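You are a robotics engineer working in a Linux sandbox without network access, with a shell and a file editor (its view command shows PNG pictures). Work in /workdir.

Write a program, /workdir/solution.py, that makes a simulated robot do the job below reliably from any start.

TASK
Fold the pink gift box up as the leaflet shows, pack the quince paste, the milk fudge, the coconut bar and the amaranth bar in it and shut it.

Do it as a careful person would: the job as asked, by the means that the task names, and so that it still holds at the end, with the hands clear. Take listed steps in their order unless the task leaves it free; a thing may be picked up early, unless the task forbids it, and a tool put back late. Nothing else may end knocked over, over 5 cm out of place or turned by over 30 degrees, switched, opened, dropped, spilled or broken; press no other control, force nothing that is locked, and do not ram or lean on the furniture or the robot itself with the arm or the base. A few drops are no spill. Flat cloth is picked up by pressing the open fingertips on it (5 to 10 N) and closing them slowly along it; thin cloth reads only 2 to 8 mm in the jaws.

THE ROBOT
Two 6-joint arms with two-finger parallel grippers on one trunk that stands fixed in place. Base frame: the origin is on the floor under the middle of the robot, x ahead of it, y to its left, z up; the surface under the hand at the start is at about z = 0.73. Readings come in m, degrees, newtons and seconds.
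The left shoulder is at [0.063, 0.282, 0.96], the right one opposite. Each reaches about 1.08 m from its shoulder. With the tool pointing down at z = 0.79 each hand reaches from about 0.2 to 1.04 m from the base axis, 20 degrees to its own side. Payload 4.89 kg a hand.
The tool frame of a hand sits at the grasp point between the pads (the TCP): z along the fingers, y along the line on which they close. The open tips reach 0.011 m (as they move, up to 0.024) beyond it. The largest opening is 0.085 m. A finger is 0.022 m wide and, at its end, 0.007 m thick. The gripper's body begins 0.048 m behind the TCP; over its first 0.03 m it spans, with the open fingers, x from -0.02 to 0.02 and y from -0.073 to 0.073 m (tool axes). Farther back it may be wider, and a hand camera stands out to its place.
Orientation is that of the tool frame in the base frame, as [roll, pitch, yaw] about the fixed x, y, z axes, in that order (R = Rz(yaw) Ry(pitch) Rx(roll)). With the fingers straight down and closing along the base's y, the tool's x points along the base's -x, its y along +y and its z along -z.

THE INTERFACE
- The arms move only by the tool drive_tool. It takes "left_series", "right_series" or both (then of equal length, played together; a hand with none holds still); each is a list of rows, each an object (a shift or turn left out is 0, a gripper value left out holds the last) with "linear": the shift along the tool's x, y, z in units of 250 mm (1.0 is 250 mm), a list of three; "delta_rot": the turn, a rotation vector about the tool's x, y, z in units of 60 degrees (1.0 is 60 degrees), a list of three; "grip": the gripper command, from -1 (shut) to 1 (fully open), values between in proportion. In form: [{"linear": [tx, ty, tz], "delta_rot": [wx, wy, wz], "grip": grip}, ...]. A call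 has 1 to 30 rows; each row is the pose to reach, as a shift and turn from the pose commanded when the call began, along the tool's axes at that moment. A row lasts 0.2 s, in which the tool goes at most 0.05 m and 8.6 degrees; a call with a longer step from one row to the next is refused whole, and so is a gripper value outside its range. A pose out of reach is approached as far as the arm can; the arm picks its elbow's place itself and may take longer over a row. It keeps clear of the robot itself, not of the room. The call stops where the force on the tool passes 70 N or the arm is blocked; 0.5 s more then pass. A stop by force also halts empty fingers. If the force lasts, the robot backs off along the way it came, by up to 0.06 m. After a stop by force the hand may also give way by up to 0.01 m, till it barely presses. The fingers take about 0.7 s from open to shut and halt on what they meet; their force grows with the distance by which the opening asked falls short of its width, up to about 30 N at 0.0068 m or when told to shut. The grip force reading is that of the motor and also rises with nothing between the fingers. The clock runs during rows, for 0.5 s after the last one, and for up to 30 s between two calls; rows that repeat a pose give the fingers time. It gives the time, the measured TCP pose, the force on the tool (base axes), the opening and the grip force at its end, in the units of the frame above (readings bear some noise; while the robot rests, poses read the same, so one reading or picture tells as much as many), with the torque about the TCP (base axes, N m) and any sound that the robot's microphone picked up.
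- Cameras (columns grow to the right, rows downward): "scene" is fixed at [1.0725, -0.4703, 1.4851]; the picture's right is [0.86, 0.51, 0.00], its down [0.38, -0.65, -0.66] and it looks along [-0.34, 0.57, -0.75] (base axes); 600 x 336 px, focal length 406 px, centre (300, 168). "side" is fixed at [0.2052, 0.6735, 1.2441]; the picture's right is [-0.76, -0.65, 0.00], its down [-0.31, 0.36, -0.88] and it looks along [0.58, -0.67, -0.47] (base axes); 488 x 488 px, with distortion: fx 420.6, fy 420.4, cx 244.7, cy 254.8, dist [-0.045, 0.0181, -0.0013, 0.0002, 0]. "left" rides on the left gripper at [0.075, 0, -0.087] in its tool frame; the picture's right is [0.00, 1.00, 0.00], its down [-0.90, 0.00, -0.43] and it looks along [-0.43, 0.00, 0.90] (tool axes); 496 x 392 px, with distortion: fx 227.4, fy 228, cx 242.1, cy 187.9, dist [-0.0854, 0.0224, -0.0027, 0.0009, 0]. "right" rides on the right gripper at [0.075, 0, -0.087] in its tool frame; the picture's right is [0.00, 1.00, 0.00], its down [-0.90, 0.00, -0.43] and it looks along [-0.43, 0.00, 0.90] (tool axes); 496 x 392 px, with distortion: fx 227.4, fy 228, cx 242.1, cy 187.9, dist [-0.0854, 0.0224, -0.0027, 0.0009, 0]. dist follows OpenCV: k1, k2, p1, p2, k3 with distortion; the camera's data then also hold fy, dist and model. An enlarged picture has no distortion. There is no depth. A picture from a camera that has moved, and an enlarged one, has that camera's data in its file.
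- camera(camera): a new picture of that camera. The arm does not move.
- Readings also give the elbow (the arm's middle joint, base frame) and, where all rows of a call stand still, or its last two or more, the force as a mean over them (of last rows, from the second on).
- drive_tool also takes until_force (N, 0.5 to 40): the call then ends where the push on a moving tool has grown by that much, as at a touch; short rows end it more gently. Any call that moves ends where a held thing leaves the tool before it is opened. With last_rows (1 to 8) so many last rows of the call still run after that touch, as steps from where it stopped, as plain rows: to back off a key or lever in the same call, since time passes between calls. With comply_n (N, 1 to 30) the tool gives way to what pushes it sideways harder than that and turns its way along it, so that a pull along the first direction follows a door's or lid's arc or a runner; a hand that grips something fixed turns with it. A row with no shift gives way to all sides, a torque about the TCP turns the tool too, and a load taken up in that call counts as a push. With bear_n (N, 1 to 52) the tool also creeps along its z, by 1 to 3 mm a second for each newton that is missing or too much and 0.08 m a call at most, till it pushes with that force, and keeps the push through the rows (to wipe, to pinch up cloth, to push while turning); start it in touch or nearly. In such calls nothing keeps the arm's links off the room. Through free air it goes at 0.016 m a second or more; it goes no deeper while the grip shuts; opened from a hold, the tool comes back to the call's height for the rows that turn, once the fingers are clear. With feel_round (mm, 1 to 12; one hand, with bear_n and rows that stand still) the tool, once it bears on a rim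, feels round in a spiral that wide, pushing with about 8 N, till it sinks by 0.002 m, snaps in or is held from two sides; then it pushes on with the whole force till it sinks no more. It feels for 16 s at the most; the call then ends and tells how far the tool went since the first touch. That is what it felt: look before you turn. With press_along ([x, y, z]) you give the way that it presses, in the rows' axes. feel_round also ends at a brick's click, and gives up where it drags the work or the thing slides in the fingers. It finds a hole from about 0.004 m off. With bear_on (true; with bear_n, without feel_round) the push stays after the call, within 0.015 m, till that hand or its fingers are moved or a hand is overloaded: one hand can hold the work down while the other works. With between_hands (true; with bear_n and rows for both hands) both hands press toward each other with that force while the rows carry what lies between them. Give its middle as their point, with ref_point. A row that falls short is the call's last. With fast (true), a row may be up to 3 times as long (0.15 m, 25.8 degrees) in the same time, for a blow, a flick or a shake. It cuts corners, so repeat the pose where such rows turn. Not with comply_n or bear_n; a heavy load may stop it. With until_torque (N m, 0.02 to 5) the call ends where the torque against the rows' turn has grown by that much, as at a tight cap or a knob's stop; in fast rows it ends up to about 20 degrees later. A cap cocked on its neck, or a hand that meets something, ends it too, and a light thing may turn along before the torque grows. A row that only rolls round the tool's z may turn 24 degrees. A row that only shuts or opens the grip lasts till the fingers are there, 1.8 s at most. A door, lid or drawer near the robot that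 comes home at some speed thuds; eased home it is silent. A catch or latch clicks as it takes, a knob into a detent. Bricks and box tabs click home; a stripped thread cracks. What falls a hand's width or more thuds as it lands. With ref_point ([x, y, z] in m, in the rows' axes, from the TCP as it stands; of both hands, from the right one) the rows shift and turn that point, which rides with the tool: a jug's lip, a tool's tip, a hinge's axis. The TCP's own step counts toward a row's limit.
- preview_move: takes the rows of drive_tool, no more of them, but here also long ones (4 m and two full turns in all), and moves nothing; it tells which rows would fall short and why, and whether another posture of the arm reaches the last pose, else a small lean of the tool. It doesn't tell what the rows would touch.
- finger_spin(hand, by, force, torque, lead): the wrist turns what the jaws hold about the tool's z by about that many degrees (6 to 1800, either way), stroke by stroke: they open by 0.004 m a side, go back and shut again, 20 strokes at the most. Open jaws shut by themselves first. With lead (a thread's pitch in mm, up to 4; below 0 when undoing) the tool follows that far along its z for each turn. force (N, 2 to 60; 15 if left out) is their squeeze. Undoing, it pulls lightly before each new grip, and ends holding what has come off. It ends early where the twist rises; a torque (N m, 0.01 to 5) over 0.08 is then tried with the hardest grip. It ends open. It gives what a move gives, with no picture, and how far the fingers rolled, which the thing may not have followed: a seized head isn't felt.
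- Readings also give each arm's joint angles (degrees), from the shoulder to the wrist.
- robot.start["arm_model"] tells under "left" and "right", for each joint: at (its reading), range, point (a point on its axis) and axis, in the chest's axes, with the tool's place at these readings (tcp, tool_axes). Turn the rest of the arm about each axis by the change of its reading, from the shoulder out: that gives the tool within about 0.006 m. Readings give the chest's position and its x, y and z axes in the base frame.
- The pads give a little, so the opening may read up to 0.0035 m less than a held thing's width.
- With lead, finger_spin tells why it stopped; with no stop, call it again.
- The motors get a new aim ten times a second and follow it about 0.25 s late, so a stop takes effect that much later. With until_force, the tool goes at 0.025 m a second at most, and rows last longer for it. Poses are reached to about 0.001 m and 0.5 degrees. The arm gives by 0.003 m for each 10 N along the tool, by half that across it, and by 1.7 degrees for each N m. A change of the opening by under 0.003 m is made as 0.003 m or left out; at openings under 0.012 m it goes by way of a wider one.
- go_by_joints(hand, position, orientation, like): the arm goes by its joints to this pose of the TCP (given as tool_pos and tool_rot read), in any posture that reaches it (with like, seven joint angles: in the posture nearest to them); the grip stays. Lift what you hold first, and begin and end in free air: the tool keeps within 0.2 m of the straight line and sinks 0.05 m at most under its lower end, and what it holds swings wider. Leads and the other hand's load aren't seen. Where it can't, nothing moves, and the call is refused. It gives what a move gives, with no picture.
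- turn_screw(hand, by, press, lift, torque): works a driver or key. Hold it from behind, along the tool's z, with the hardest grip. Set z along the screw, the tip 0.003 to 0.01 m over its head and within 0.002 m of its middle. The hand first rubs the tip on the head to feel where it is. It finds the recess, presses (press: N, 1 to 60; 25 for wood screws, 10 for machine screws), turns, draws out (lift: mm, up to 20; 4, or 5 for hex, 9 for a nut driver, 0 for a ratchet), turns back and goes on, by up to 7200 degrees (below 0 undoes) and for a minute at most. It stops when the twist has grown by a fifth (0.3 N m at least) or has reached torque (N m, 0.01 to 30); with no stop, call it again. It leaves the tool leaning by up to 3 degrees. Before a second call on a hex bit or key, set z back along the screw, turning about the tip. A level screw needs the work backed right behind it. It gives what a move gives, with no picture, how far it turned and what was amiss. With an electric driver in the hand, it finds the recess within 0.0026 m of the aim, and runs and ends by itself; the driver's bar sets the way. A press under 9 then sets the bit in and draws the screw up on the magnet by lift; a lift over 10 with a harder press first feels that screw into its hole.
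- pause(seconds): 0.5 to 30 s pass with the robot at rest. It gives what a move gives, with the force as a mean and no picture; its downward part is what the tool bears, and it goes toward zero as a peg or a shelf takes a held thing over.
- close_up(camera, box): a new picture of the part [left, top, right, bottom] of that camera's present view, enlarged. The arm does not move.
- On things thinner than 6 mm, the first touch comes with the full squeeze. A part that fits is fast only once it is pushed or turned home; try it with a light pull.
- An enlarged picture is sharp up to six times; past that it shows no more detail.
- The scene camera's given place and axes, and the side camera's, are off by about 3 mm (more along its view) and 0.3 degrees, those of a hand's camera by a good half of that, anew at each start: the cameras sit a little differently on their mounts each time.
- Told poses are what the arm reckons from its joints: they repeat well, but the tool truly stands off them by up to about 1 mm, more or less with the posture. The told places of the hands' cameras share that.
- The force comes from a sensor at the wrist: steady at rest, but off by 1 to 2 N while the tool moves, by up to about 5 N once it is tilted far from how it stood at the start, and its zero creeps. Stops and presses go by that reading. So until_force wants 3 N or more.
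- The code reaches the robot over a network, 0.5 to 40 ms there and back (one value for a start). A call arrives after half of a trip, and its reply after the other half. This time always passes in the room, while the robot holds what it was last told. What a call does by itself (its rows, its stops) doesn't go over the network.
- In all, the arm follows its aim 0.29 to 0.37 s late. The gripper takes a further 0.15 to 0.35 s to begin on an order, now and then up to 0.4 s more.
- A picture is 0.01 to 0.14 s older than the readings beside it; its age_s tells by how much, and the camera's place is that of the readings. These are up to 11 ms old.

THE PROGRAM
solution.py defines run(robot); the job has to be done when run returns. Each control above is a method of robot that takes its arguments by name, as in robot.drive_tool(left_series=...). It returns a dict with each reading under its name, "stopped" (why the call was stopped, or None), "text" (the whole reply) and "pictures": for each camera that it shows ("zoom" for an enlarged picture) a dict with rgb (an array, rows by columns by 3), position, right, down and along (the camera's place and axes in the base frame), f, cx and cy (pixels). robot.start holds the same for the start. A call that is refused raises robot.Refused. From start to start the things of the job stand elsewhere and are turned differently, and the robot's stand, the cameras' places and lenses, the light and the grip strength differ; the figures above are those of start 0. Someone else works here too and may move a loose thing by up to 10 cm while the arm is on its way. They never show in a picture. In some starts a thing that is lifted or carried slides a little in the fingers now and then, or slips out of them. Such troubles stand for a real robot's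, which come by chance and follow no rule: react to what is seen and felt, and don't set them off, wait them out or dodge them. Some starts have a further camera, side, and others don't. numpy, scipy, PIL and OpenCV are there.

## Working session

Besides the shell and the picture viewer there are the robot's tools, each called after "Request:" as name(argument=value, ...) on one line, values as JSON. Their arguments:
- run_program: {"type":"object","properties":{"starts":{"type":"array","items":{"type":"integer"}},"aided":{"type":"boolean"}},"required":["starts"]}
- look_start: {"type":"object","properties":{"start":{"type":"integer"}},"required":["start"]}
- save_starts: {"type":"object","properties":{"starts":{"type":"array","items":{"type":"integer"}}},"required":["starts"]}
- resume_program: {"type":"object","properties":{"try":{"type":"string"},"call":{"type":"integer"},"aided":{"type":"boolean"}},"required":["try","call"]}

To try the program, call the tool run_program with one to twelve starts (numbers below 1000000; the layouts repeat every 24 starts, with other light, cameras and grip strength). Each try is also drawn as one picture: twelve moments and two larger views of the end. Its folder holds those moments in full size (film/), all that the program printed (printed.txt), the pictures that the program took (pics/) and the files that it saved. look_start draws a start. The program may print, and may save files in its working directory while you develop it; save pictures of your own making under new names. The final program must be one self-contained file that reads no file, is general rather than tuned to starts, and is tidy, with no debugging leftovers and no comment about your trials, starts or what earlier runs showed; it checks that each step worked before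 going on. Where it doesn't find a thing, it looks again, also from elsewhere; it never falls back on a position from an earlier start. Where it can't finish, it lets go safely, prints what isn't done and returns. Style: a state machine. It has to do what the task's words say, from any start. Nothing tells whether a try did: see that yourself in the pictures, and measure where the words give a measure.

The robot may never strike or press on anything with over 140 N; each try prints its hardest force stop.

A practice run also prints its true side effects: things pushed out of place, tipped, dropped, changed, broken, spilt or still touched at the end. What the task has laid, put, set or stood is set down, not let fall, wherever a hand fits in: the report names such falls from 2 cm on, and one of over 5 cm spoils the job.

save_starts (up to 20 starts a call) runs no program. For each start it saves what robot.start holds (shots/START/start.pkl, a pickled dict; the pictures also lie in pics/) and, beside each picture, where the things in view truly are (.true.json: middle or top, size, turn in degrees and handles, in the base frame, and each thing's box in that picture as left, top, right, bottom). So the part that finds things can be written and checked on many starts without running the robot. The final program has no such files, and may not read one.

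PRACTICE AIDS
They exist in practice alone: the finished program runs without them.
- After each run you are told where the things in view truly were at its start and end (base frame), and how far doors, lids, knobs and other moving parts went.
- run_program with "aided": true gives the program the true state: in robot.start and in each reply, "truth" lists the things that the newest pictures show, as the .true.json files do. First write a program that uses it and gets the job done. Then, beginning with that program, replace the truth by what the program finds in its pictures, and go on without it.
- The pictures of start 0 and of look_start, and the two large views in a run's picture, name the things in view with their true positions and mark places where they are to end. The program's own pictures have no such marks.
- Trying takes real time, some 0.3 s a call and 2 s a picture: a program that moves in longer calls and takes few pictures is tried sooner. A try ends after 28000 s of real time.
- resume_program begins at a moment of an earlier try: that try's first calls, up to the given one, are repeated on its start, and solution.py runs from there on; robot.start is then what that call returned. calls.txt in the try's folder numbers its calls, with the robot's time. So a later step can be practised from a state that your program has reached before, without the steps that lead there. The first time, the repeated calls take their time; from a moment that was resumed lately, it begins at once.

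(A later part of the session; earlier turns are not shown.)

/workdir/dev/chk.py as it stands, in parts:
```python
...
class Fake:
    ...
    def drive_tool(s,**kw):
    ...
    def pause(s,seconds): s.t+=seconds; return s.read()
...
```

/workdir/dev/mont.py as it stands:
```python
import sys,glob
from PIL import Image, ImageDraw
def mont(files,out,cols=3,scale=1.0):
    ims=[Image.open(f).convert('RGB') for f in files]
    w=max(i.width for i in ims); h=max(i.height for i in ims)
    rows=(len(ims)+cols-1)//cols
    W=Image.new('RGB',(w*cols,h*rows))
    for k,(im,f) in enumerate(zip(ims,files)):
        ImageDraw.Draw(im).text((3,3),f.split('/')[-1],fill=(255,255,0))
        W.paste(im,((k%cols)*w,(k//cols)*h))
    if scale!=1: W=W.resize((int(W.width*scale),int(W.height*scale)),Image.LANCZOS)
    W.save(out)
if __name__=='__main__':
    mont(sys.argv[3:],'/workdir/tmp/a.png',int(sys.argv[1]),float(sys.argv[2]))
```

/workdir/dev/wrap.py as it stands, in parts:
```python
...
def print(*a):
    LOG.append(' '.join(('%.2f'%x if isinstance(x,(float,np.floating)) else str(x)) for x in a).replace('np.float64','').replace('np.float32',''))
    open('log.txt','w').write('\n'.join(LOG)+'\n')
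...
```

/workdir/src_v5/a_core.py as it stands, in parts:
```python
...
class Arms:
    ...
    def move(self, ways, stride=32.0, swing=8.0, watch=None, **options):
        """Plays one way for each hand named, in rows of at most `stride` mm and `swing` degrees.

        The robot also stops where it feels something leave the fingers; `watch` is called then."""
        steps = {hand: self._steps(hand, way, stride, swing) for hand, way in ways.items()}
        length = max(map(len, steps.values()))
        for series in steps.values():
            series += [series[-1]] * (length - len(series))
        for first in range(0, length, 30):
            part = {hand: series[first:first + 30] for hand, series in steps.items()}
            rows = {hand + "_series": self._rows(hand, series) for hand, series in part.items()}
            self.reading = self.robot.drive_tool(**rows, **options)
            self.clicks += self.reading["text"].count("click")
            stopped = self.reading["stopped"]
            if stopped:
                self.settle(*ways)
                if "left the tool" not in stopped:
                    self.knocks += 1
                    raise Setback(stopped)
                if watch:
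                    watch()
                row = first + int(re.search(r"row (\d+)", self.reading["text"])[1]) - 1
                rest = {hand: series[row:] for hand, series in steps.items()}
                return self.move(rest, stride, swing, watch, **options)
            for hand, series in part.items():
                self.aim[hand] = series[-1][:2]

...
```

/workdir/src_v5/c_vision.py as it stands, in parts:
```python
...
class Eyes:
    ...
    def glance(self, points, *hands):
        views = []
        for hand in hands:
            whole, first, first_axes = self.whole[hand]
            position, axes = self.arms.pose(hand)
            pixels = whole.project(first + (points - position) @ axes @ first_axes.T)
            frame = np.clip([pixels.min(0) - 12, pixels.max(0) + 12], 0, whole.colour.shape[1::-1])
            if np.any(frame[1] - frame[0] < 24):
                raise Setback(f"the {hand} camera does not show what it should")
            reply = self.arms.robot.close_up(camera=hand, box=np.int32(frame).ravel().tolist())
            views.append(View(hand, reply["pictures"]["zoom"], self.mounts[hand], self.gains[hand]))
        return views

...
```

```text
truly, at the end (base frame, m): pink gift box middle [0.633, -0.021, 0.731], turned -90.0 degrees; quince paste middle [0.654, 0.019, 0.741], turned 88.0 degrees; pink gift box inside top [0.637, -0.021, 0.732], turned -90.0 degrees; milk fudge middle [0.655, -0.057, 0.741], turned 91.0 degrees; coconut bar middle [0.612, -0.062, 0.741], turned 89.0 degrees; amaranth bar middle [0.614, 0.015, 0.741], turned 91.0 degrees; pink gift box right wall top middle [0.633, -0.105, 0.783], turned to 91.6 degrees (shut 90.0, open 0.0); pink gift box left wall top middle [0.633, 0.062, 0.783], turned to 90.0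 degrees (shut 90.0, open 0.0); pink gift box right back ear middle [0.663, -0.105, 0.755], turned to 89.5 degrees (shut 90.0, open 0.0); pink gift box right outer wall middle [0.633, -0.107, 0.757], turned to 89.5 degrees (shut 90.0, open 0.0); pink gift box right lid wing middle [0.632, -0.1, 0.763], turned to 87.9 degrees (shut 90.0, open 0.0); pink gift box right inner wall middle [0.633, -0.103, 0.757], turned to 88.5 degrees (shut 90.0, open 0.0); pink gift box right front ear middle [0.602, -0.105, 0.756], turned to 89.5 degrees (shut 90.0, open 0.0); pink gift box left outer wall middle [0.633, 0.065, 0.757], turned to 89.5 degrees (shut 90.0, open 0.0); pink gift box left lid wing middle [0.632, 0.057, 0.763], turned to 88.6 degrees (shut 90.0, open 0.0); pink gift box left inner wall middle [0.633, 0.06, 0.758], turned to 89.4 degrees (shut 90.0, open 0.0)
truly, parts that move: pink gift box right front ear turns from 90 (shut) to 0 (open) degrees: -0 at the start, -26.8 to 160.3 on the way, 89.5 at the end; pink gift box front wall turns from 90 (shut) to 0 (open) degrees: 0 at the start, 0 to 148.7 on the way, 89.1 at the end; pink gift box right wall top turns from 90 (shut) to 0 (open) degrees: 0 at the start, -0.1 to 102.3 on the way, 91.6 at the end; pink gift box right outer wall turns from 90 (shut) to 0 (open) degrees: -0 at the start, -0 to 90.5 on the way, 89.5 at the end; pink gift box right inner wall turns from 90 (shut) to 0 (open) degrees: 0 at the start, 0 to 105.8 on the way, 88.5 at the end; pink gift box left inner wall turns from 90 (shut) to 0 (open) degrees: 0 at the start, 0 to 103.2 on the way, 89.4 at the end; pink gift box left front ear turns from 90 (shut) to 0 (open) degrees: -0 at the start, -26.8 to 157.4 on the way, 89.5 at the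 end; pink gift box left wall top turns from 90 (shut) to 0 (open) degrees: 0 at the start, 0 to 103 on the way, 90 at the end

start 230: the program ran to its end; ended at 709 s after 422 calls; force stops 0; side effects: none; picture: runs/120_start230/film.png
truly, at the start (base frame, m): pink gift box middle [0.73, 0.071, 0.731], turned -81.0 degrees; quince paste middle [0.712, 0.351, 0.739], turned -28.0 degrees; pink gift box inside top [0.734, 0.072, 0.732], turned -81.0 degrees; milk fudge middle [0.935, -0.087, 0.739], turned 82.0 degrees; coconut bar middle [0.841, -0.162, 0.739], turned -117.0 degrees; amaranth bar middle [0.936, 0.256, 0.739], turned -25.0 degrees; pink gift box right front ear middle [0.669, -0.046, 0.731], turned to -0.0 degrees (shut 90.0, open 0.0); pink gift box right inner wall middle [0.755, -0.095, 0.731], turned to 0.0 degrees (shut 90.0, open 0.0); pink gift box right wall top middle [0.751, -0.068, 0.731], turned to 0.0 degrees (shut 90.0, open 0.0); pink gift box right outer wall middle [0.747, -0.04, 0.731], turned to -0.0 degrees (shut 90.0, open 0.0); pink gift box front wall middle [0.652, 0.059, 0.731], turned to 0.0 degrees (shut 90.0, open 0.0); pink gift box right back ear middle [0.823, -0.023, 0.731], turned to 0.0 degrees (shut 90.0, open 0.0); pink gift box left front ear middle [0.637, 0.165, 0.731], turned to -0.0 degrees (shut 90.0, open 0.0); pink gift box left inner wall middle [0.705, 0.237, 0.731], turned to 0.0 degrees (shut 90.0, open 0.0); pink gift box left wall top middle [0.709, 0.21, 0.731], turned to 0.0 degrees (shut 90.0, open 0.0); pink gift box left outer wall middle [0.713, 0.182, 0.731], turned to -0.0 degrees (shut 90.0, open 0.0)
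truly, at the end (base frame, m): pink gift box middle [0.683, 0.063, 0.731], turned -90.0 degrees; quince paste middle [0.705, 0.104, 0.741], turned -90.0 degrees; pink gift box inside top [0.687, 0.063, 0.732], turned -90.0 degrees; milk fudge middle [0.704, 0.027, 0.741], turned 91.0 degrees; coconut bar middle [0.664, 0.021, 0.741], turned -91.0 degrees; amaranth bar middle [0.665, 0.099, 0.741], turned -90.0 degrees; pink gift box left wall top middle [0.682, 0.146, 0.783], turned to 90.9 degrees (shut 90.0, open 0.0); pink gift box right wall top middle [0.683, -0.021, 0.783], turned to 88.0 degrees (shut 90.0, open 0.0); pink gift box left back ear middle [0.712, 0.146, 0.755], turned to 89.5 degrees (shut 90.0, open 0.0); pink gift box left outer wall middle [0.682, 0.149, 0.757], turned to 89.5 degrees (shut 90.0, open 0.0); pink gift box left lid wing middle [0.68, 0.141, 0.763], turned to 87.8 degrees (shut 90.0, open 0.0); pink gift box left inner wall middle [0.682, 0.144, 0.757], turned to 89.3 degrees (shut 90.0, open 0.0); pink gift box right lid wing middle [0.681, -0.016, 0.763], turned to 87.7 degrees (shut 90.0, open 0.0); pink gift box right outer wall middle [0.683, -0.023, 0.757], turned to 89.5 degrees (shut 90.0, open 0.0); pink gift box left front ear middle [0.651, 0.146, 0.756], turned to 89.5 degrees (shut 90.0, open 0.0); pink gift box right inner wall middle [0.683, -0.019, 0.758], turned to 92.3 degrees (shut 90.0, open 0.0)
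truly, parts that move: pink gift box right front ear turns from 90 (shut) to 0 (open) degrees: -0 at the start, -25.7 to 160.8 on the way, 89.5 at the end; pink gift box right inner wall turns from 90 (shut) to 0 (open) degrees: 0 at the start, 0 to 104.5 on the way, 92.3 at the end; pink gift box right wall top turns from 90 (shut) to 0 (open) degrees: 0 at the start, -0.1 to 103 on the way, 88 at the end; pink gift box right outer wall turns from 90 (shut) to 0 (open) degrees: -0 at the start, -0 to 90.5 on the way, 89.5 at the end; pink gift box front wall turns from 90 (shut) to 0 (open) degrees: 0 at the start, 0 to 148.3 on the way, 89 at the end; pink gift box right back ear turns from 90 (shut) to 0 (open) degrees: 0 at the start, -28.2 to 150.3 on the way, 89.5 at the end; pink gift box left front ear turns from 90 (shut) to 0 (open) degrees: -0 at the start, -25.7 to 158.6 on the way, 89.5 at the end; pink gift box left inner wall turns from 90 (shut) to 0 (open) degrees: 0 at the start, 0 to 106.8 on the way, 89.3 at the end
PACK: the coconut bar is not where it was

start 231: the program ran to its end; ended at 689 s after 390 calls; force stops 0; side effects: none; picture: runs/120_start231/film.png
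truly, at the start (base frame, m): pink gift box middle [0.798, -0.119, 0.731], turned -105.0 degrees; quince paste middle [0.783, 0.16, 0.739], turned 129.0 degrees; pink gift box inside top [0.802, -0.121, 0.732], turned -105.0 degrees; milk fudge middle [0.823, -0.366, 0.739], turned 136.0 degrees; coconut bar middle [0.961, -0.307, 0.74], turned -51.0 degrees; amaranth bar middle [0.955, 0.03, 0.739], turned 84.0 degrees; pink gift box right inner wall middle [0.753, -0.282, 0.731], turned to 0.0 degrees (shut 90.0, open 0.0); pink gift box right wall top middle [0.761, -0.255, 0.731], turned to 0.0 degrees (shut 90.0, open 0.0); pink gift box left front ear middle [0.751, 0.004, 0.731], turned to -0.0 degrees (shut 90.0, open 0.0); pink gift box right outer wall middle [0.768, -0.227, 0.731], turned to 0.0 degrees (shut 90.0, open 0.0); pink gift box right front ear middle [0.695, -0.202, 0.731], turned to -0.0 degrees (shut 90.0, open 0.0); pink gift box right back ear middle [0.845, -0.243, 0.731], turned to 0.0 degrees (shut 90.0, open 0.0); brass wing nut middle [0.84, 0.297, 0.83], turned -90.0 degrees; pink gift box front wall middle [0.722, -0.099, 0.731], turned to -0.0 degrees (shut 90.0, open 0.0); pink gift box left inner wall middle [0.842, 0.043, 0.731], turned to 0.0 degrees (shut 90.0, open 0.0); pink gift box left wall top middle [0.835, 0.016, 0.731], turned to -0.0 degrees (shut 90.0, open 0.0)
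truly, at the end (base frame, m): pink gift box middle [0.685, -0.043, 0.731], turned -90.0 degrees; quince paste middle [0.707, -0.002, 0.741], turned 90.0 degrees; pink gift box inside top [0.689, -0.043, 0.732], turned -90.0 degrees; milk fudge middle [0.707, -0.078, 0.741], turned 91.0 degrees; coconut bar middle [0.667, -0.084, 0.741], turned -90.0 degrees; amaranth bar middle [0.667, -0.007, 0.741], turned 90.0 degrees; pink gift box right wall top middle [0.685, -0.127, 0.783], turned to 91.7 degrees (shut 90.0, open 0.0); pink gift box left wall top middle [0.684, 0.04, 0.783], turned to 88.0 degrees (shut 90.0, open 0.0); pink gift box right back ear middle [0.715, -0.127, 0.755], turned to 89.5 degrees (shut 90.0, open 0.0); pink gift box right outer wall middle [0.685, -0.129, 0.757], turned to 89.5 degrees (shut 90.0, open 0.0); pink gift box right lid wing middle [0.683, -0.121, 0.763], turned to 88.1 degrees (shut 90.0, open 0.0); pink gift box right inner wall middle [0.685, -0.124, 0.757], turned to 88.1 degrees (shut 90.0, open 0.0); pink gift box right front ear middle [0.654, -0.127, 0.756], turned to 89.5 degrees (shut 90.0, open 0.0); pink gift box left outer wall middle [0.684, 0.043, 0.757], turned to 89.5 degrees (shut 90.0, open 0.0); pink gift box left lid wing middle [0.683, 0.035, 0.763], turned to 87.7 degrees (shut 90.0, open 0.0); pink gift box left inner wall middle [0.684, 0.038, 0.758], turned to 92.3 degrees (shut 90.0, open 0.0)
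truly, parts that move: pink gift box right inner wall turns from 90 (shut) to 0 (open) degrees: 0 at the start, 0 to 107.8 on the way, 88.1 at the end; pink gift box right wall top turns from 90 (shut) to 0 (open) degrees: 0 at the start, -0.1 to 100.4 on the way, 91.7 at the end; pink gift box left front ear turns from 90 (shut) to 0 (open) degrees: -0 at the start, -27.7 to 160.5 on the way, 89.5 at the end; pink gift box right outer wall turns from 90 (shut) to 0 (open) degrees: 0 at the start, 0 to 90.5 on the way, 89.5 at the end; pink gift box right front ear turns from 90 (shut) to 0 (open) degrees: -0 at the start, -27.7 to 159.5 on the way, 89.5 at the end; pink gift box right back ear turns from 90 (shut) to 0 (open) degrees: 0 at the start, -27.7 to 151.8 on the way, 89.5 at the end; pink gift box front wall turns from 90 (shut) to 0 (open) degrees: -0 at the start, -0 to 150 on the way, 89.2 at the end; pink gift box left inner wall turns from 90 (shut) to 0 (open) degrees: 0 at the start, 0 to 103.7 on the way, 92.3 at the end

start 232: the program ran to its end; ended at 622 s after 348 calls; force stops 0; side effects: none; picture: runs/120_start232/film.png
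truly, at the start (base frame, m): pink gift box middle [0.741, 0.153, 0.731], turned -109.0 degrees; quince paste middle [0.693, 0.345, 0.739], turned -51.0 degrees; pink gift box inside top [0.745, 0.152, 0.732], turned -109.0 degrees; milk fudge middle [0.895, -0.101, 0.739], turned -19.0 degrees; coconut bar middle [0.794, -0.161, 0.739], turned -106.0 degrees; amaranth bar middle [0.949, 0.277, 0.739], turned 85.0 degrees; brass wing nut middle [0.84, 0.497, 0.83], turned -90.0 degrees; pink gift box right inner wall middle [0.687, -0.006, 0.731], turned to 0.0 degrees (shut 90.0, open 0.0); pink gift box right wall top middle [0.696, 0.021, 0.731], turned to 0.0 degrees (shut 90.0, open 0.0); pink gift box right front ear middle [0.633, 0.078, 0.731], turned to -0.0 degrees (shut 90.0, open 0.0); pink gift box left front ear middle [0.702, 0.28, 0.731], turned to -0.0 degrees (shut 90.0, open 0.0); mill bridge middle [0.84, 0.561, 0.819], turned -90.0 degrees; pink gift box right outer wall middle [0.705, 0.048, 0.731], turned to -0.0 degrees (shut 90.0, open 0.0); pink gift box left inner wall middle [0.796, 0.313, 0.731], turned to 0.0 degrees (shut 90.0, open 0.0); pink gift box left wall top middle [0.787, 0.286, 0.731], turned to 0.0 degrees (shut 90.0, open 0.0); pink gift box left outer wall middle [0.778, 0.259, 0.731], turned to -0.0 degrees (shut 90.0, open 0.0)
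truly, at the end (base frame, m): pink gift box middle [0.68, 0.061, 0.731], turned -90.0 degrees; quince paste middle [0.698, 0.102, 0.741], turned 90.0 degrees; pink gift box inside top [0.684, 0.061, 0.732], turned -90.0 degrees; milk fudge middle [0.698, 0.025, 0.741], turned -90.0 degrees; coconut bar middle [0.657, 0.02, 0.741], turned -90.0 degrees; amaranth bar middle [0.658, 0.097, 0.741], turned 89.0 degrees; pink gift box left wall top middle [0.68, 0.145, 0.783], turned to 90.3 degrees (shut 90.0, open 0.0); pink gift box right wall top middle [0.679, -0.023, 0.783], turned to 90.5 degrees (shut 90.0, open 0.0); pink gift box left back ear middle [0.71, 0.145, 0.755], turned to 89.5 degrees (shut 90.0, open 0.0); pink gift box left outer wall middle [0.68, 0.147, 0.757], turned to 89.5 degrees (shut 90.0, open 0.0); pink gift box left lid wing middle [0.678, 0.139, 0.764], turned to 87.9 degrees (shut 90.0, open 0.0); pink gift box left inner wall middle [0.68, 0.142, 0.757], turned to 89.8 degrees (shut 90.0, open 0.0); pink gift box right lid wing middle [0.677, -0.017, 0.764], turned to 87.7 degrees (shut 90.0, open 0.0); pink gift box right outer wall middle [0.679, -0.025, 0.757], turned to 89.5 degrees (shut 90.0, open 0.0); pink gift box left front ear middle [0.65, 0.145, 0.756], turned to 89.5 degrees (shut 90.0, open 0.0); pink gift box right inner wall middle [0.679, -0.02, 0.757], turned to 89.7 degrees (shut 90.0, open 0.0)
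truly, parts that move: pink gift box right inner wall turns from 90 (shut) to 0 (open) degrees: 0 at the start, 0 to 107.2 on the way, 89.7 at the end; pink gift box right wall top turns from 90 (shut) to 0 (open) degrees: 0 at the start, -0.1 to 103.1 on the way, 90.5 at the end; pink gift box right front ear turns from 90 (shut) to 0 (open) degrees: -0 at the start, -27.7 to 158.4 on the way, 89.5 at the end; pink gift box left front ear turns from 90 (shut) to 0 (open) degrees: -0 at the start, -27.7 to 160.5 on the way, 89.5 at the end; pink gift box right outer wall turns from 90 (shut) to 0 (open) degrees: -0 at the start, -0.5 to 90.5 on the way, 89.5 at the end; pink gift box left inner wall turns from 90 (shut) to 0 (open) degrees: 0 at the start, 0 to 105.5 on the way, 89.8 at the end; pink gift box left wall top turns from 90 (shut) to 0 (open) degrees: 0 at the start, -0.1 to 102.8 on the way, 90.3 at the end; pink gift box left outer wall turns from 90 (shut) to 0 (open) degrees: -0 at the start, -0 to 90.5 on the way, 89.5 at the end

start 233: the program ran to its end; ended at 654 s after 370 calls; force stops 0; side effects: none; picture: runs/120_start233/film.png
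truly, at the start (base frame, m): pink gift box middle [0.683, 0.07, 0.731], turned -73.0 degrees; quince paste middle [0.619, 0.22, 0.741], turned 143.0 degrees; pink gift box inside top [0.687, 0.071, 0.732], turned -73.0 degrees; milk fudge middle [0.68, -0.213, 0.739], turned 40.0 degrees; coconut bar middle [0.88, -0.169, 0.739], turned 116.0 degrees; amaranth bar middle [0.762, 0.316, 0.739], turned -148.0 degrees; brass wing nut middle [0.79, 0.447, 0.83], turned -90.0 degrees; mill bridge middle [0.79, 0.511, 0.819], turned -90.0 degrees; brass wing nut middle [0.79, 0.575, 0.83], turned -90.0 degrees; pink gift box right front ear middle [0.639, -0.054, 0.731], turned to -0.0 degrees (shut 90.0, open 0.0); pink gift box right inner wall middle [0.731, -0.091, 0.731], turned to 0.0 degrees (shut 90.0, open 0.0); pink gift box right wall top middle [0.723, -0.064, 0.731], turned to -0.0 degrees (shut 90.0, open 0.0); pink gift box right outer wall middle [0.715, -0.037, 0.731], turned to -0.0 degrees (shut 90.0, open 0.0); new grinding disc middle [0.87, 0.371, 0.742], turned -90.0 degrees; pink gift box left inner wall middle [0.634, 0.231, 0.731], turned to 0.0 degrees (shut 90.0, open 0.0); pink gift box front wall middle [0.607, 0.047, 0.731], turned to 0.0 degrees (shut 90.0, open 0.0)
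truly, at the end (base frame, m): pink gift box middle [0.632, 0.007, 0.731], turned -90.0 degrees; quince paste middle [0.652, 0.049, 0.741], turned 90.0 degrees; pink gift box inside top [0.636, 0.007, 0.732], turned -90.0 degrees; milk fudge middle [0.652, -0.027, 0.741], turned 91.0 degrees; coconut bar middle [0.611, -0.033, 0.741], turned 89.0 degrees; amaranth bar middle [0.613, 0.044, 0.741], turned -90.0 degrees; pink gift box right wall top middle [0.632, -0.077, 0.783], turned to 89.7 degrees (shut 90.0, open 0.0); pink gift box left wall top middle [0.632, 0.091, 0.783], turned to 90.9 degrees (shut 90.0, open 0.0); pink gift box right back ear middle [0.662, -0.076, 0.755], turned to 89.5 degrees (shut 90.0, open 0.0); pink gift box right outer wall middle [0.632, -0.079, 0.757], turned to 89.5 degrees (shut 90.0, open 0.0); pink gift box right lid wing middle [0.631, -0.071, 0.763], turned to 87.9 degrees (shut 90.0, open 0.0); pink gift box right inner wall middle [0.632, -0.074, 0.758], turned to 90.3 degrees (shut 90.0, open 0.0); pink gift box right front ear middle [0.602, -0.077, 0.756], turned to 89.5 degrees (shut 90.0, open 0.0); pink gift box left lid wing middle [0.631, 0.085, 0.763], turned to 87.7 degrees (shut 90.0, open 0.0); pink gift box left outer wall middle [0.632, 0.093, 0.757], turned to 89.5 degrees (shut 90.0, open 0.0); pink gift box left inner wall middle [0.632, 0.088, 0.757], turned to 89.4 degrees (shut 90.0, open 0.0)
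truly, parts that move: pink gift box right front ear turns from 90 (shut) to 0 (open) degrees: -0 at the start, -27.7 to 159 on the way, 89.5 at the end; pink gift box right inner wall turns from 90 (shut) to 0 (open) degrees: 0 at the start, 0 to 105.6 on the way, 90.3 at the end; pink gift box right wall top turns from 90 (shut) to 0 (open) degrees: -0 at the start, -0.1 to 101.9 on the way, 89.7 at the end; pink gift box right outer wall turns from 90 (shut) to 0 (open) degrees: -0 at the start, -0 to 90.5 on the way, 89.5 at the end; pink gift box left inner wall turns from 90 (shut) to 0 (open) degrees: 0 at the start, 0 to 108.2 on the way, 89.4 at the end; pink gift box front wall turns from 90 (shut) to 0 (open) degrees: 0 at the start, 0 to 149.4 on the way, 89.2 at the end; pink gift box left back ear turns from 90 (shut) to 0 (open) degrees: 0 at the start, -31.3 to 152.2 on the way, 89.5 at the end; pink gift box right back ear turns from 90 (shut) to 0 (open) degrees: 0 at the start, -31.3 to 152.6 on the way, 89.5 at the end

start 234: the program ran to its end; ended at 774 s after 443 calls; force stops 0; side effects: sweet fudge broken; picture: runs/120_start234/film.png
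truly, at the start (base frame, m): pink gift box middle [0.732, -0.067, 0.731], turned -70.0 degrees; quince paste middle [0.734, 0.242, 0.739], turned 145.0 degrees; pink gift box inside top [0.736, -0.065, 0.732], turned -70.0 degrees; milk fudge middle [0.777, -0.282, 0.74], turned -82.0 degrees; coconut bar middle [0.928, -0.288, 0.739], turned 93.0 degrees; amaranth bar middle [0.947, 0.146, 0.739], turned 27.0 degrees; pink gift box left inner wall middle [0.674, 0.091, 0.731], turned to 0.0 degrees (shut 90.0, open 0.0); brass wing nut middle [0.79, 0.397, 0.83], turned -90.0 degrees; pink gift box left wall top middle [0.684, 0.065, 0.731], turned to 0.0 degrees (shut 90.0, open 0.0); pink gift box left outer wall middle [0.693, 0.038, 0.731], turned to -0.0 degrees (shut 90.0, open 0.0); pink gift box left back ear middle [0.768, 0.06, 0.731], turned to 0.0 degrees (shut 90.0, open 0.0); pink gift box left front ear middle [0.622, 0.006, 0.731], turned to -0.0 degrees (shut 90.0, open 0.0); mill bridge middle [0.79, 0.461, 0.819], turned -90.0 degrees; pink gift box right front ear middle [0.696, -0.194, 0.731], turned to -0.0 degrees (shut 90.0, open 0.0); new grinding disc middle [0.87, 0.321, 0.742], turned -90.0 degrees; pink gift box left lid wing middle [0.849, 0.079, 0.731], turned to 0.0 degrees (shut 90.0, open 0.0)
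truly, at the end (base frame, m): pink gift box middle [0.633, 0.027, 0.731], turned -90.0 degrees; quince paste middle [0.652, 0.068, 0.741], turned 90.0 degrees; pink gift box inside top [0.637, 0.027, 0.732], turned -90.0 degrees; milk fudge middle [0.653, -0.009, 0.741], turned 90.0 degrees; coconut bar middle [0.612, -0.015, 0.741], turned 88.0 degrees; amaranth bar middle [0.612, 0.062, 0.741], turned 89.0 degrees; pink gift box left wall top middle [0.634, 0.11, 0.783], turned to 89.9 degrees (shut 90.0, open 0.0); pink gift box right wall top middle [0.633, -0.057, 0.783], turned to 87.9 degrees (shut 90.0, open 0.0); pink gift box left back ear middle [0.663, 0.11, 0.755], turned to 89.5 degrees (shut 90.0, open 0.0); pink gift box left outer wall middle [0.634, 0.113, 0.757], turned to 89.5 degrees (shut 90.0, open 0.0); pink gift box left lid wing middle [0.632, 0.105, 0.763], turned to 87.9 degrees (shut 90.0, open 0.0); pink gift box left inner wall middle [0.634, 0.108, 0.758], turned to 90.2 degrees (shut 90.0, open 0.0); brass wing nut middle [0.79, 0.397, 0.83], turned -90.0 degrees; pink gift box right lid wing middle [0.631, -0.052, 0.763], turned to 87.7 degrees (shut 90.0, open 0.0); pink gift box right outer wall middle [0.633, -0.059, 0.757], turned to 89.5 degrees (shut 90.0, open 0.0); pink gift box left front ear middle [0.603, 0.111, 0.756], turned to 89.5 degrees (shut 90.0, open 0.0)
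truly, parts that move: pink gift box left inner wall turns from 90 (shut) to 0 (open) degrees: 0 at the start, 0 to 108 on the way, 90.2 at the end; pink gift box left wall top turns from 90 (shut) to 0 (open) degrees: 0 at the start, -0.1 to 95.3 on the way, 89.9 at the end; pink gift box left outer wall turns from 90 (shut) to 0 (open) degrees: -0 at the start, -0 to 90.5 on the way, 89.5 at the end; pink gift box left back ear turns from 90 (shut) to 0 (open) degrees: 0 at the start, -27.7 to 153.7 on the way, 89.5 at the end; pink gift box left front ear turns from 90 (shut) to 0 (open) degrees: -0 at the start, -27.7 to 159.9 on the way, 89.5 at the end; pink gift box right front ear turns from 90 (shut) to 0 (open) degrees: -0 at the start, -27.7 to 159.8 on the way, 89.5 at the end; pink gift box left lid wing turns from 90 (shut) to 0 (open) degrees: 0 at the start, 0 to 142.4 on the way, 87.9 at the end; pink gift box right outer wall turns from 90 (shut) to 0 (open) degrees: -0 at the start, -0 to 90.5 on the way, 89.5 at the end
PACK: the fingers missed the milk fudge
PACK: the sweet has slipped out of the fingers

start 235: the program ran to its end; ended at 660 s after 372 calls; force stops 0; side effects: none; picture: runs/120_start235/film.png
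truly, at the start (base frame, m): pink gift box middle [0.692, -0.088, 0.731], turned -115.0 degrees; quince paste middle [0.678, 0.199, 0.739], turned -145.0 degrees; pink gift box inside top [0.695, -0.089, 0.732], turned -115.0 degrees; milk fudge middle [0.902, -0.272, 0.74], turned 127.0 degrees; coconut bar middle [0.821, -0.287, 0.74], turned -166.0 degrees; amaranth bar middle [0.818, 0.149, 0.739], turned 157.0 degrees; pink gift box left front ear middle [0.667, 0.042, 0.731], turned to -0.0 degrees (shut 90.0, open 0.0); pink gift box left inner wall middle [0.763, 0.064, 0.731], turned to -0.0 degrees (shut 90.0, open 0.0); pink gift box left wall top middle [0.752, 0.039, 0.731], turned to -0.0 degrees (shut 90.0, open 0.0); brass wing nut middle [0.79, 0.347, 0.83], turned -90.0 degrees; pink gift box left outer wall middle [0.74, 0.014, 0.731], turned to -0.0 degrees (shut 90.0, open 0.0); pink gift box front wall middle [0.62, -0.054, 0.731], turned to 0.0 degrees (shut 90.0, open 0.0); pink gift box left back ear middle [0.808, -0.024, 0.731], turned to -0.0 degrees (shut 90.0, open 0.0); mill bridge middle [0.79, 0.411, 0.819], turned -90.0 degrees; new grinding disc middle [0.87, 0.271, 0.742], turned -90.0 degrees; pink gift box right inner wall middle [0.62, -0.24, 0.731], turned to -0.0 degrees (shut 90.0, open 0.0)
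truly, at the end (base frame, m): pink gift box middle [0.634, -0.072, 0.731], turned -90.0 degrees; quince paste middle [0.654, -0.032, 0.741], turned -90.0 degrees; pink gift box inside top [0.638, -0.072, 0.732], turned -90.0 degrees; milk fudge middle [0.657, -0.109, 0.741], turned 90.0 degrees; coconut bar middle [0.614, -0.112, 0.741], turned 89.0 degrees; amaranth bar middle [0.614, -0.035, 0.741], turned 90.0 degrees; pink gift box right wall top middle [0.634, -0.156, 0.783], turned to 90.8 degrees (shut 90.0, open 0.0); pink gift box left wall top middle [0.634, 0.012, 0.783], turned to 90.2 degrees (shut 90.0, open 0.0); pink gift box right back ear middle [0.664, -0.156, 0.755], turned to 89.5 degrees (shut 90.0, open 0.0); pink gift box right outer wall middle [0.634, -0.158, 0.757], turned to 89.5 degrees (shut 90.0, open 0.0); pink gift box right lid wing middle [0.632, -0.15, 0.762], turned to 87.9 degrees (shut 90.0, open 0.0); pink gift box right inner wall middle [0.634, -0.153, 0.757], turned to 89.3 degrees (shut 90.0, open 0.0); pink gift box left outer wall middle [0.634, 0.014, 0.757], turned to 89.5 degrees (shut 90.0, open 0.0); pink gift box left lid wing middle [0.633, 0.006, 0.762], turned to 87.8 degrees (shut 90.0, open 0.0); pink gift box right front ear middle [0.603, -0.156, 0.756], turned to 89.5 degrees (shut 90.0, open 0.0); pink gift box left inner wall middle [0.634, 0.009, 0.757], turned to 89.9 degrees (shut 90.0, open 0.0)
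truly, parts that move: pink gift box left front ear turns from 90 (shut) to 0 (open) degrees: -0 at the start, -26.6 to 159.9 on the way, 89.5 at the end; pink gift box left inner wall turns from 90 (shut) to 0 (open) degrees: -0 at the start, -0 to 103.2 on the way, 89.9 at the end; pink gift box left wall top turns from 90 (shut) to 0 (open) degrees: -0 at the start, -0.1 to 103 on the way, 90.2 at the end; pink gift box left outer wall turns from 90 (shut) to 0 (open) degrees: -0 at the start, -0 to 90.5 on the way, 89.5 at the end; pink gift box front wall turns from 90 (shut) to 0 (open) degrees: 0 at the start, 0 to 148.6 on the way, 89.2 at the end; pink gift box left back ear turns from 90 (shut) to 0 (open) degrees: -0 at the start, -33.2 to 147.9 on the way, 89.5 at the end; pink gift box right inner wall turns from 90 (shut) to 0 (open) degrees: -0 at the start, -0 to 107.4 on the way, 89.3 at the end; pink gift box right lid wing turns from 90 (shut) to 0 (open) degrees: -0 at the start, -0 to 143.5 on the way, 87.9 at the end
```

```bash
cd /workdir; md5sum solution.py final_v2.py; cat runs/120_start234/printed.txt; cat src/f_moves.py | sed -n 95,216p
```

```text
e924188bc36f3075da4bc4dadbb547c8  solution.py
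e924188bc36f3075da4bc4dadbb547c8  final_v2.py
PACK: the fingers missed the milk fudge
PACK: the sweet has slipped out of the fingers
# For the back row the hand leans further, away from the standing lid.
PACKING_TILTS = (20, 6)


class Grip(BoxFrame):
    """A way to take a sweet, by its ends or across. The jaws close along X; the hand leans toward its camera, at -Y."""

    def __init__(self, origin, yaw, hand, span, tilt):
        super().__init__(origin, yaw)
        self.hand, self.span, self.tilt = hand, span, tilt

    def at(self, height, width=None):
        """The waypoint with the jaws this far open, or holding the sweet."""
        return *self.tips((0, 0, height + 8), (self.tilt, -90, -90), width or self.span)[:2], width

    def open_at(self, height):
        return self.at(height, self.span + 2 * FINGER_ROOM)

    def moved(self, origin, yaw):
        return Grip(origin, yaw, self.hand, self.span, self.tilt)

    def leaning(self, tilt):
        return Grip(self.origin, self.yaw, self.hand, self.span, tilt)

    def fingers(self):
        return footprint(self, -self.span / 2 - FINGER_ROOM - 8, self.span / 2 + FINGER_ROOM + 8, -16, 13)

    def body(self):
        """The ground under the knuckles and the camera."""
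        return np.vstack([footprint(self, -73, 73, -25 - self.tilt, 20),
                          footprint(self, -22, 22, -100 - 2 * self.tilt, 0)])

    def sweep(self):
        """The ground under them while the camera turns toward the robot."""
        return np.vstack([self.moved(self.origin, yaw).body() for yaw in np.linspace(self.yaw, -90, 7)])


def grips_on(sweet, hands, tilts, spans=(SWEET_LENGTH, SWEET_WIDTH)):
    """The grips on a sweet that do not have the camera on the far side."""
    yaws = [(wrapped(sweet.yaw + 90 * (span < SWEET_LENGTH) + half + 90) - 90, span)
            for span in spans for half in (0, 180)]
    return [Grip(sweet.origin, yaw, hand, span, tilt)
            for yaw, span in yaws if abs(yaw + 90) < 105 for hand in hands for tilt in tilts]


def way_round(grip, spots, yaw):
    """Places and yaws from a grip to other spots, in two legs that keep toward the table's free near edge."""
    corners = np.where(spots[..., :1] > grip.origin[0], spots, grip.origin)
    corners[..., 0] = np.minimum(spots[..., 0], grip.origin[0])
    places = [*np.linspace(grip.origin, corners, 6)[1:], *np.linspace(corners, spots, 6)[1:]]
    return list(zip(places, np.linspace(grip.yaw, yaw, 11)[1:]))


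def holding(arms, hand):
    """Whether something is between the pads. The motor's reading is noisy, so a low one is taken again."""
    if arms.squeeze(hand) < LEAST_SQUEEZE:
        arms.wait(0.5)
    return arms.squeeze(hand) >= LEAST_SQUEEZE


def close_on_sweet(arms, grip, name):
    """Takes the sweet, keeping still until the jaws have settled; tells whether it is held."""
    arms.fly({grip.hand: [grip.open_at(0)]}, stride=16)
    position, axes, _ = grip.at(0)
    arms.move({grip.hand: [(position, axes, grip.span + 4)] * 3})
    for further in (0, JAW_STEP):
        arms.move({grip.hand: [(position, axes, grip.span - SQUASH[name][grip.span] - further)] * 12})
        arms.wait(0.5)
        if holding(arms, grip.hand):
            return True
    return False


def carry(arms, hand, way, **options):
    """Moves a sweet along a way, and stops if it slips out."""
    def watch():
        if not holding(arms, hand):
            raise Setback("the sweet has slipped out of the fingers")

    arms.fly({hand: way}, watch=watch, **options)
    watch()


def set_down(arms, grip):
    """Sets the sweet on the table. If it seems to be gone, the fingers open just clear of where it may lie."""
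    height = 0.5 if holding(arms, grip.hand) else 16
    arms.fly({grip.hand: [grip.at(height)]}, stride=14)
    arms.move({grip.hand: [grip.open_at(height)] * 2})
    arms.fly({grip.hand: [grip.open_at(90)]})


def put_back(arms, grip, way):
    """Goes back along the way of a sweet and sets it down where it was taken."""
    arms.settle(grip.hand)
    nearest = np.argmin([np.linalg.norm(waypoint[0] - arms.aim[grip.hand][0]) for waypoint in way])
    arms.fly({grip.hand: way[:max(nearest, 1)][::-1]})
    set_down(arms, grip)


def in_box(grip, box, x, y, z, roll=0):
    """A waypoint for a hand with a sweet. Rolling it keeps its knuckles off the side wall."""
    position, axes, _ = box.tips((x, y, z), (grip.tilt, -90, -90), SWEET_LENGTH)
    tips, rolled = box.to_base((x, y, z)), turn(box.axes[:, 1], -roll * box.side)
    return tips + rolled @ (position - tips), rolled @ axes, None


def way_to_box(grip, box, row):
    """Low over the table and well outside the wing, then in over the side wall."""
    x, y, _ = box.from_base(grip.origin)
    side = math.copysign(1, x)
    stations = (side * max(abs(x), 225), y, 40), (side * 225, -10, 45), (side * 160, -15, 80), (SLOT_X, row - 15, 82, 6)
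    return [grip.at(30), *(in_box(grip, box, *station) for station in stations)]


def way_into_box(grip, box, row, floor):
    return [in_box(grip, box, SLOT_X, row, z, 11) for z in (50, floor + 14.2)]


def release_in_box(arms, grip, box, row):
    arms.grip(grip.hand, SWEET_LENGTH + 5)
    arms.fly({grip.hand: [in_box(grip, box, 28, row - 5, 60, 11),
                          box.tips((SLOT_X, -5, 125), (6, -90, -90), SWEET_LENGTH + 5)]})
```

```bash
cd /workdir; python3 dev/mont.py 4 0.5 $(for s in $(seq 224 235); do ls runs/120_start$s/pics/*.png | sort | tail -1; done); ls runs/120_start234/pics | grep png | tr '\n' ' '
```

```text
000_left.png 000_right.png 000_scene.png 000_side.png 001_left.png 002_right.png 005_zoom.png 007_zoom.png 011_zoom.png 012_zoom.png 016_zoom.png 017_zoom.png 023_zoom.png 027_zoom.png 043_zoom.png 045_zoom.png 051_zoom.png 055_zoom.png 071_zoom.png 073_zoom.png 079_zoom.png 083_zoom.png 099_zoom.png 101_zoom.png 106_zoom.png 107_zoom.png 116_zoom.png 118_zoom.png 123_zoom.png 124_zoom.png 133_zoom.png 135_zoom.png 139_zoom.png 140_zoom.png 143_zoom.png 144_zoom.png 149_zoom.png 150_zoom.png 164_zoom.png 176_zoom.png 195_zoom.png 213_zoom.png 222_zoom.png 241_zoom.png 261_zoom.png 267_zoom.png 268_zoom.png 274_zoom.png 277_zoom.png 284_zoom.png 286_zoom.png 292_zoom.png 298_zoom.png 301_zoom.png 319_zoom.png 321_zoom.png 326_zoom.png 327_zoom.png 332_zoom.png 335_zoom.png 347_zoom.png 359_zoom.png 361_zoom.png 366_zoom.png 367_zoom.png 372_zoom.png 375_zoom.png 388_zoom.png 390_zoom.png 395_zoom.png 401_zoom.png 404_zoom.png 412_zoom.png 414_zoom.png 419_zoom.png 425_zoom.png 428_zoom.png 435_zoom.png 437_zoom.png 443_zoom.png 447_zoom.png 448_zoom.png 457_zoom.png 469_zoom.png 480_zoom.png 490_zoom.png 
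```

View /workdir/tmp/a.png

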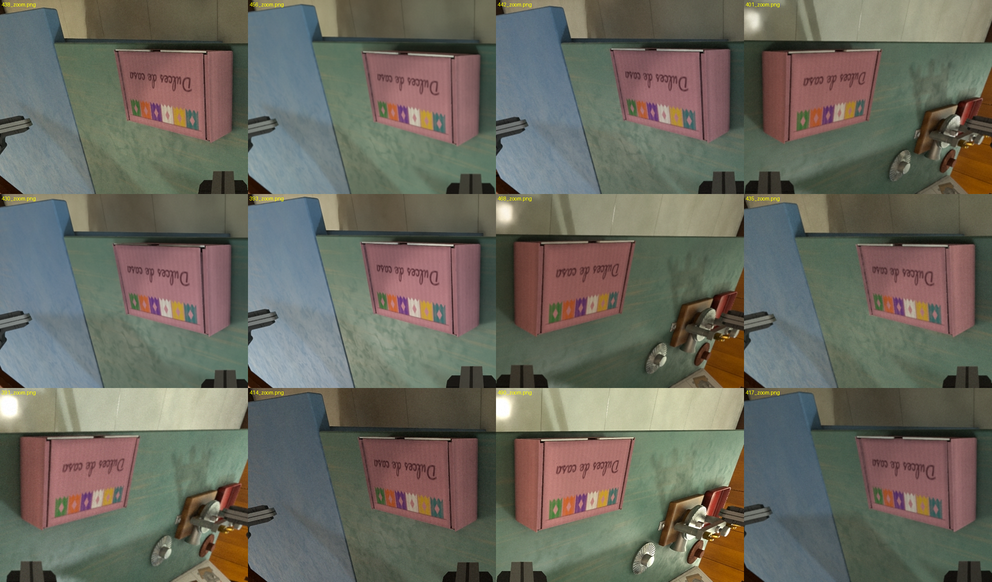

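```bash
cd /workdir; sed -n 84,95p src/f_moves.py; cat src/a_core.py | sed -n 95,237p; sed -n 293,352p runs/120_start234/calls.txt | cut -c1-40 | sed 's/drive_tool/d/; s/close_up/C/; s/pause/p/; s/ s / /' | tr '\n' ';'
```

```text
    arms.fly({hand: [arms.raised(hand, 50)] for hand in HANDS})


# -------- Moving the sweets -------------------------------------------------------------------------------------------

FINGER_ROOM, JAW_STEP = 12, 3.1
# How far (mm) the jaws close past each sweet's length or width: a steady hold that leaves no dent.
SQUASH = {"quince paste": {SWEET_LENGTH: 4.8, SWEET_WIDTH: 3.6}, "milk fudge": {SWEET_LENGTH: 6.5, SWEET_WIDTH: 4.5},
          "coconut bar": {SWEET_LENGTH: 2.9, SWEET_WIDTH: 2.6}, "amaranth bar": {SWEET_LENGTH: 6.5, SWEET_WIDTH: 4.8}}
LEAST_SQUEEZE = 0.4
BACK_ROW, FRONT_ROW, SLOT_X = 24.5, -16.5, 35
# For the back row the hand leans further, away from the standing lid.
    def squeeze(self, hand):
        return self.reading[hand + "_grip_force"]

    def settle(self, *hands):
        """In free air the measured pose is the commanded one."""
        for hand in hands:
            self.aim[hand] = self.pose(hand)

    def _steps(self, hand, way, stride, swing):
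        position, axes = self.aim[hand]
        steps = []
        for goal, goal_axes, width in way:
            rotation = Rotation.from_matrix(axes.T @ goal_axes).as_rotvec()
            need = max(np.linalg.norm(goal - position) * 1000 / stride, math.degrees(np.linalg.norm(rotation)) / swing)
            count = max(1, math.ceil(need - 1e-9))
            for share in np.arange(1, count + 1) / count:
                steps.append((position + (goal - position) * share,
                              axes @ Rotation.from_rotvec(rotation * share).as_matrix(), width))
            position, axes = goal, goal_axes
        return steps

    def _rows(self, hand, steps):
        position, axes = self.aim[hand]
        rows = []
        for goal, goal_axes, width in steps:
            row = {"linear": (axes.T @ (goal - position) / 0.25).tolist(),
                   "delta_rot": (Rotation.from_matrix(axes.T @ goal_axes).as_rotvec(degrees=True) / 60).tolist()}
            if width is not None:
                row["grip"] = float(np.clip(2 * width / OPENING - 1, -1, 1))
            rows.append(row)
        return rows

    def move(self, ways, stride=32.0, swing=8.0, watch=None, **options):
        """Plays one way for each hand named, in rows of at most `stride` mm and `swing` degrees.

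        The robot also stops where it feels something leave the fingers; `watch` is called then."""
        steps = {hand: self._steps(hand, way, stride, swing) for hand, way in ways.items()}
        length = max(map(len, steps.values()))
        for series in steps.values():
            series += [series[-1]] * (length - len(series))
        for first in range(0, length, 30):
            part = {hand: series[first:first + 30] for hand, series in steps.items()}
            rows = {hand + "_series": self._rows(hand, series) for hand, series in part.items()}
            self.reading = self.robot.drive_tool(**rows, **options)
            self.clicks += self.reading["text"].count("click")
            stopped = self.reading["stopped"]
            if stopped:
                self.settle(*ways)
                if "left the tool" not in stopped:
                    self.knocks += 1
                    raise Setback(stopped)
                if watch:
                    watch()
                row = first + int(re.search(r"row (\d+)", self.reading["text"])[1]) - 1
                rest = {hand: series[row:] for hand, series in steps.items()}
                return self.move(rest, stride, swing, watch, **options)
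            for hand, series in part.items():
                self.aim[hand] = series[-1][:2]

    def fly(self, ways, **options):
        """A move that ends in free air."""
        self.move(ways, **options)
        self.settle(*ways)
        for hand, way in ways.items():
            if np.linalg.norm(self.aim[hand][0] - way[-1][0]) > 0.01:
                raise Setback(f"the {hand} hand fell short")

    def stretch(self, hand, waypoint):
        """How far (m) a waypoint takes the wrist from the shoulder."""
        return np.linalg.norm(waypoint[0] - 0.24 * waypoint[1][..., 2] - self.shoulders[hand], axis=-1)

    def bear(self, hand, newtons, stay=False):
        """Presses the hand straight down on what is just under it."""
        position, axes = self.aim[hand]
        options = {"bear_on": True} if stay else {}
        self.move({hand: [(position, axes, None)] * 8}, bear_n=newtons, press_along=(axes.T @ DOWN).tolist(), **options)
        self.settle(hand)

    def lift_off(self, *hands):
        """Takes the hands off what they press on."""
        self.settle(*hands)
        self.move({hand: [self.raised(hand, 22)] for hand in hands}, stride=8)
        self.settle(*hands)

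    def withdraw(self, hand):
        """Draws a hand back along its fingers, then up until it is clear of everything."""
        self.settle(hand)
        position, axes = self.aim[hand]
        if position[2] < TABLE_HEIGHT + 0.26:
            back = position - 0.06 * axes[:, 2]
            clear = np.r_[back[:2], max(back[2], TABLE_HEIGHT + 0.26)]
            self.move({hand: [(back, axes, None), (clear, axes, None)]}, stride=25)
            self.settle(hand)

    def grip(self, hand, width):
        self.move({hand: [(*self.aim[hand], width)]})

    def wait(self, seconds):
        self.reading = self.robot.pause(seconds=seconds)

    def raised(self, hand, mm, width=None):
        position, axes = self.aim[hand]
        return position + UP * mm / 1000, axes, width


class BoxFrame:
    """The box's own frame, in mm: X to its right, Y toward its lid, Z up from the table.

    With side = -1 everything is mirrored, so that one description serves both hands."""

    def __init__(self, origin, yaw, side=1):
        self.origin, self.yaw, self.side = np.asarray(origin, float), yaw, side
        self.axes = turn(UP, yaw) @ np.diag([side, 1.0, 1.0])
        self.worker, self.holder = HANDS[::-1] if side > 0 else HANDS

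    def facing(self, side):
        return BoxFrame(self.origin, self.yaw, side)

    def mirror(self):
        return self.facing(-self.side)

    def to_base(self, point):
        return self.origin + np.asarray(point, float) @ self.axes.T / 1000

    def from_base(self, point):
        return (np.asarray(point, float) - self.origin) @ self.axes * 1000

    def tips(self, point, lean, width=0.0):
        """The waypoint that puts the middle between the fingertips at a point."""
        axes = self.axes @ attitude(*lean) @ np.diag([1.0, self.side, 1.0])
        return self.to_base(point) - axes[:, 2] * tip_reach(width) / 1000, axes, width

    def corner(self, point, lean, push=DOWN, width=0.0):
        """The waypoint that puts at a point the corner or edge of the fingertips that leads along `push`."""
        corners = tip_corners(attitude(*lean), width)
        lead = corners @ unit(push)
        return self.tips(np.asarray(point, float) - corners[lead > lead.max() - 0.3].mean(0), lean, width)

    def touching(self, point, lean, push, width=0.0):
        """The waypoint at which the fingertips, centred over a point of a face, just touch it along `push`."""
        push = unit(push)
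        lead = (tip_corners(attitude(*lean), width) @ push).max()
        return self.tips(np.asarray(point, float) - push * lead, lean, width)
293 516.4 d;294 517.4 p;295 517.4 C;296 518.5 d;297 519.6 d;298 520.8 d;299 524.3 d;300 525.3 p;301 526.3 p;302 529.3 d;303 530.4 p;304 535.4 d;305 536.4 p;306 536.4 C;307 538.7 d;308 539.7 p;309 546.2 d;310 547.2 p;311 548.2 d;312 549.3 d;313 550.5 d;314 552.0 d;315 553.8 d;316 556.9 d;317 557.9 p;318 557.9 C;319 559.0 p;320 559.0 C;321 565.5 d;322 567.1 d;323 568.2 p;324 568.2 C;325 568.2 C;326 570.3 d;327 573.4 d;328 574.2 d;329 575.2 p;330 575.2 C;331 576.6 d;332 577.6 p;333 577.6 C;334 578.8 d;335 579.9 d;336 581.1 d;337 584.6 d;338 585.6 p;339 586.6 p;340 589.6 d;341 590.6 p;342 591.6 p;343 596.7 d;344 597.7 p;345 597.7 C;346 600.2 d;347 600.2 C;348 602.0 d;349 603.3 d;350 605.1 d;351 606.1 p;352 606.1 C;
```

```bash
cd /workdir; P=runs/120_start234/pics; python3 dev/mont.py 4 0.55 $P/298_zoom.png $P/301_zoom.png $P/321_zoom.png $P/332_zoom.png $P/335_zoom.png $P/361_zoom.png $P/372_zoom.png $P/375_zoom.png
```

```text
(no output)
```

View /workdir/tmp/a.png

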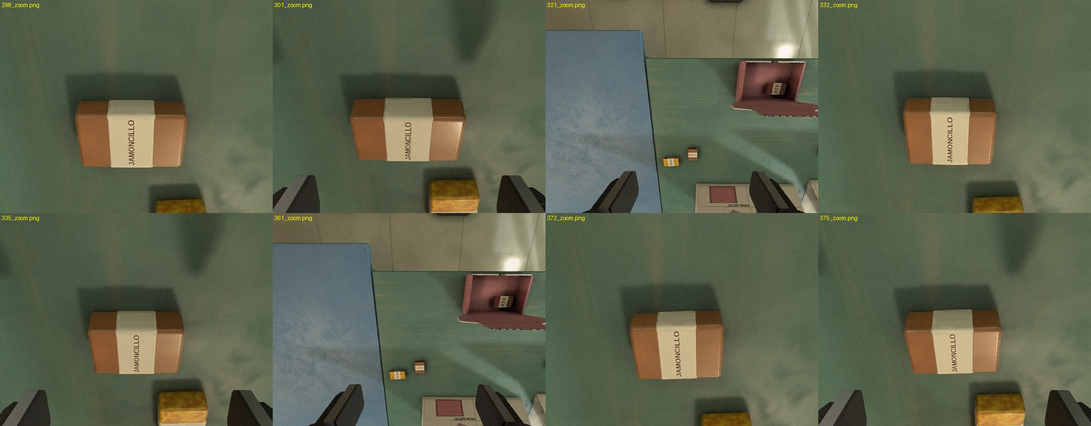

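```bash
cd /workdir; cat > solution.py <<'E'
def run(robot):
    def show(tag,r): print(tag, round(r['time'],1), 'w',round(r['right_gripper_width']*1000,1),'F',r['right_grip_force'],r['right_ft_force'],r['right_tool_pos'],r.get('stopped'))
    show('start',robot.start)
    def go(w,n):
        r=robot.drive_tool(right_series=[{'grip':2*w/85-1}]*n); show('go %.1f'%w,r)
        for i in range(3): show('  wait',robot.pause(seconds=0.5))
    go(L-6.5,12)
    go(L-9.6,12)
    go(75,3)
    print([t for t in robot.camera(camera='right').get('truth',[]) if 'fudge' in t['name']])
E
grep -n "^SWEET_LENGTH" src/*.py; echo "L=$(python3 -c "
import sys; sys.path.insert(0,'tmp'); import cur; print(cur.SWEET_LENGTH)")" >> solution.py; tail -1 solution.py; grep -n -i "squash\|dent\|fudge" notes* NOTES* dev/*.md 2>/dev/null | head; grep -l "SQUASH\|squash" dev/x*.py | tail -8
```

```text
src/d_scene.py:51:SWEET_LENGTH, SWEET_WIDTH, SWEET_HEIGHT = 58.0, 34.0, 17.0
L=58.0
```

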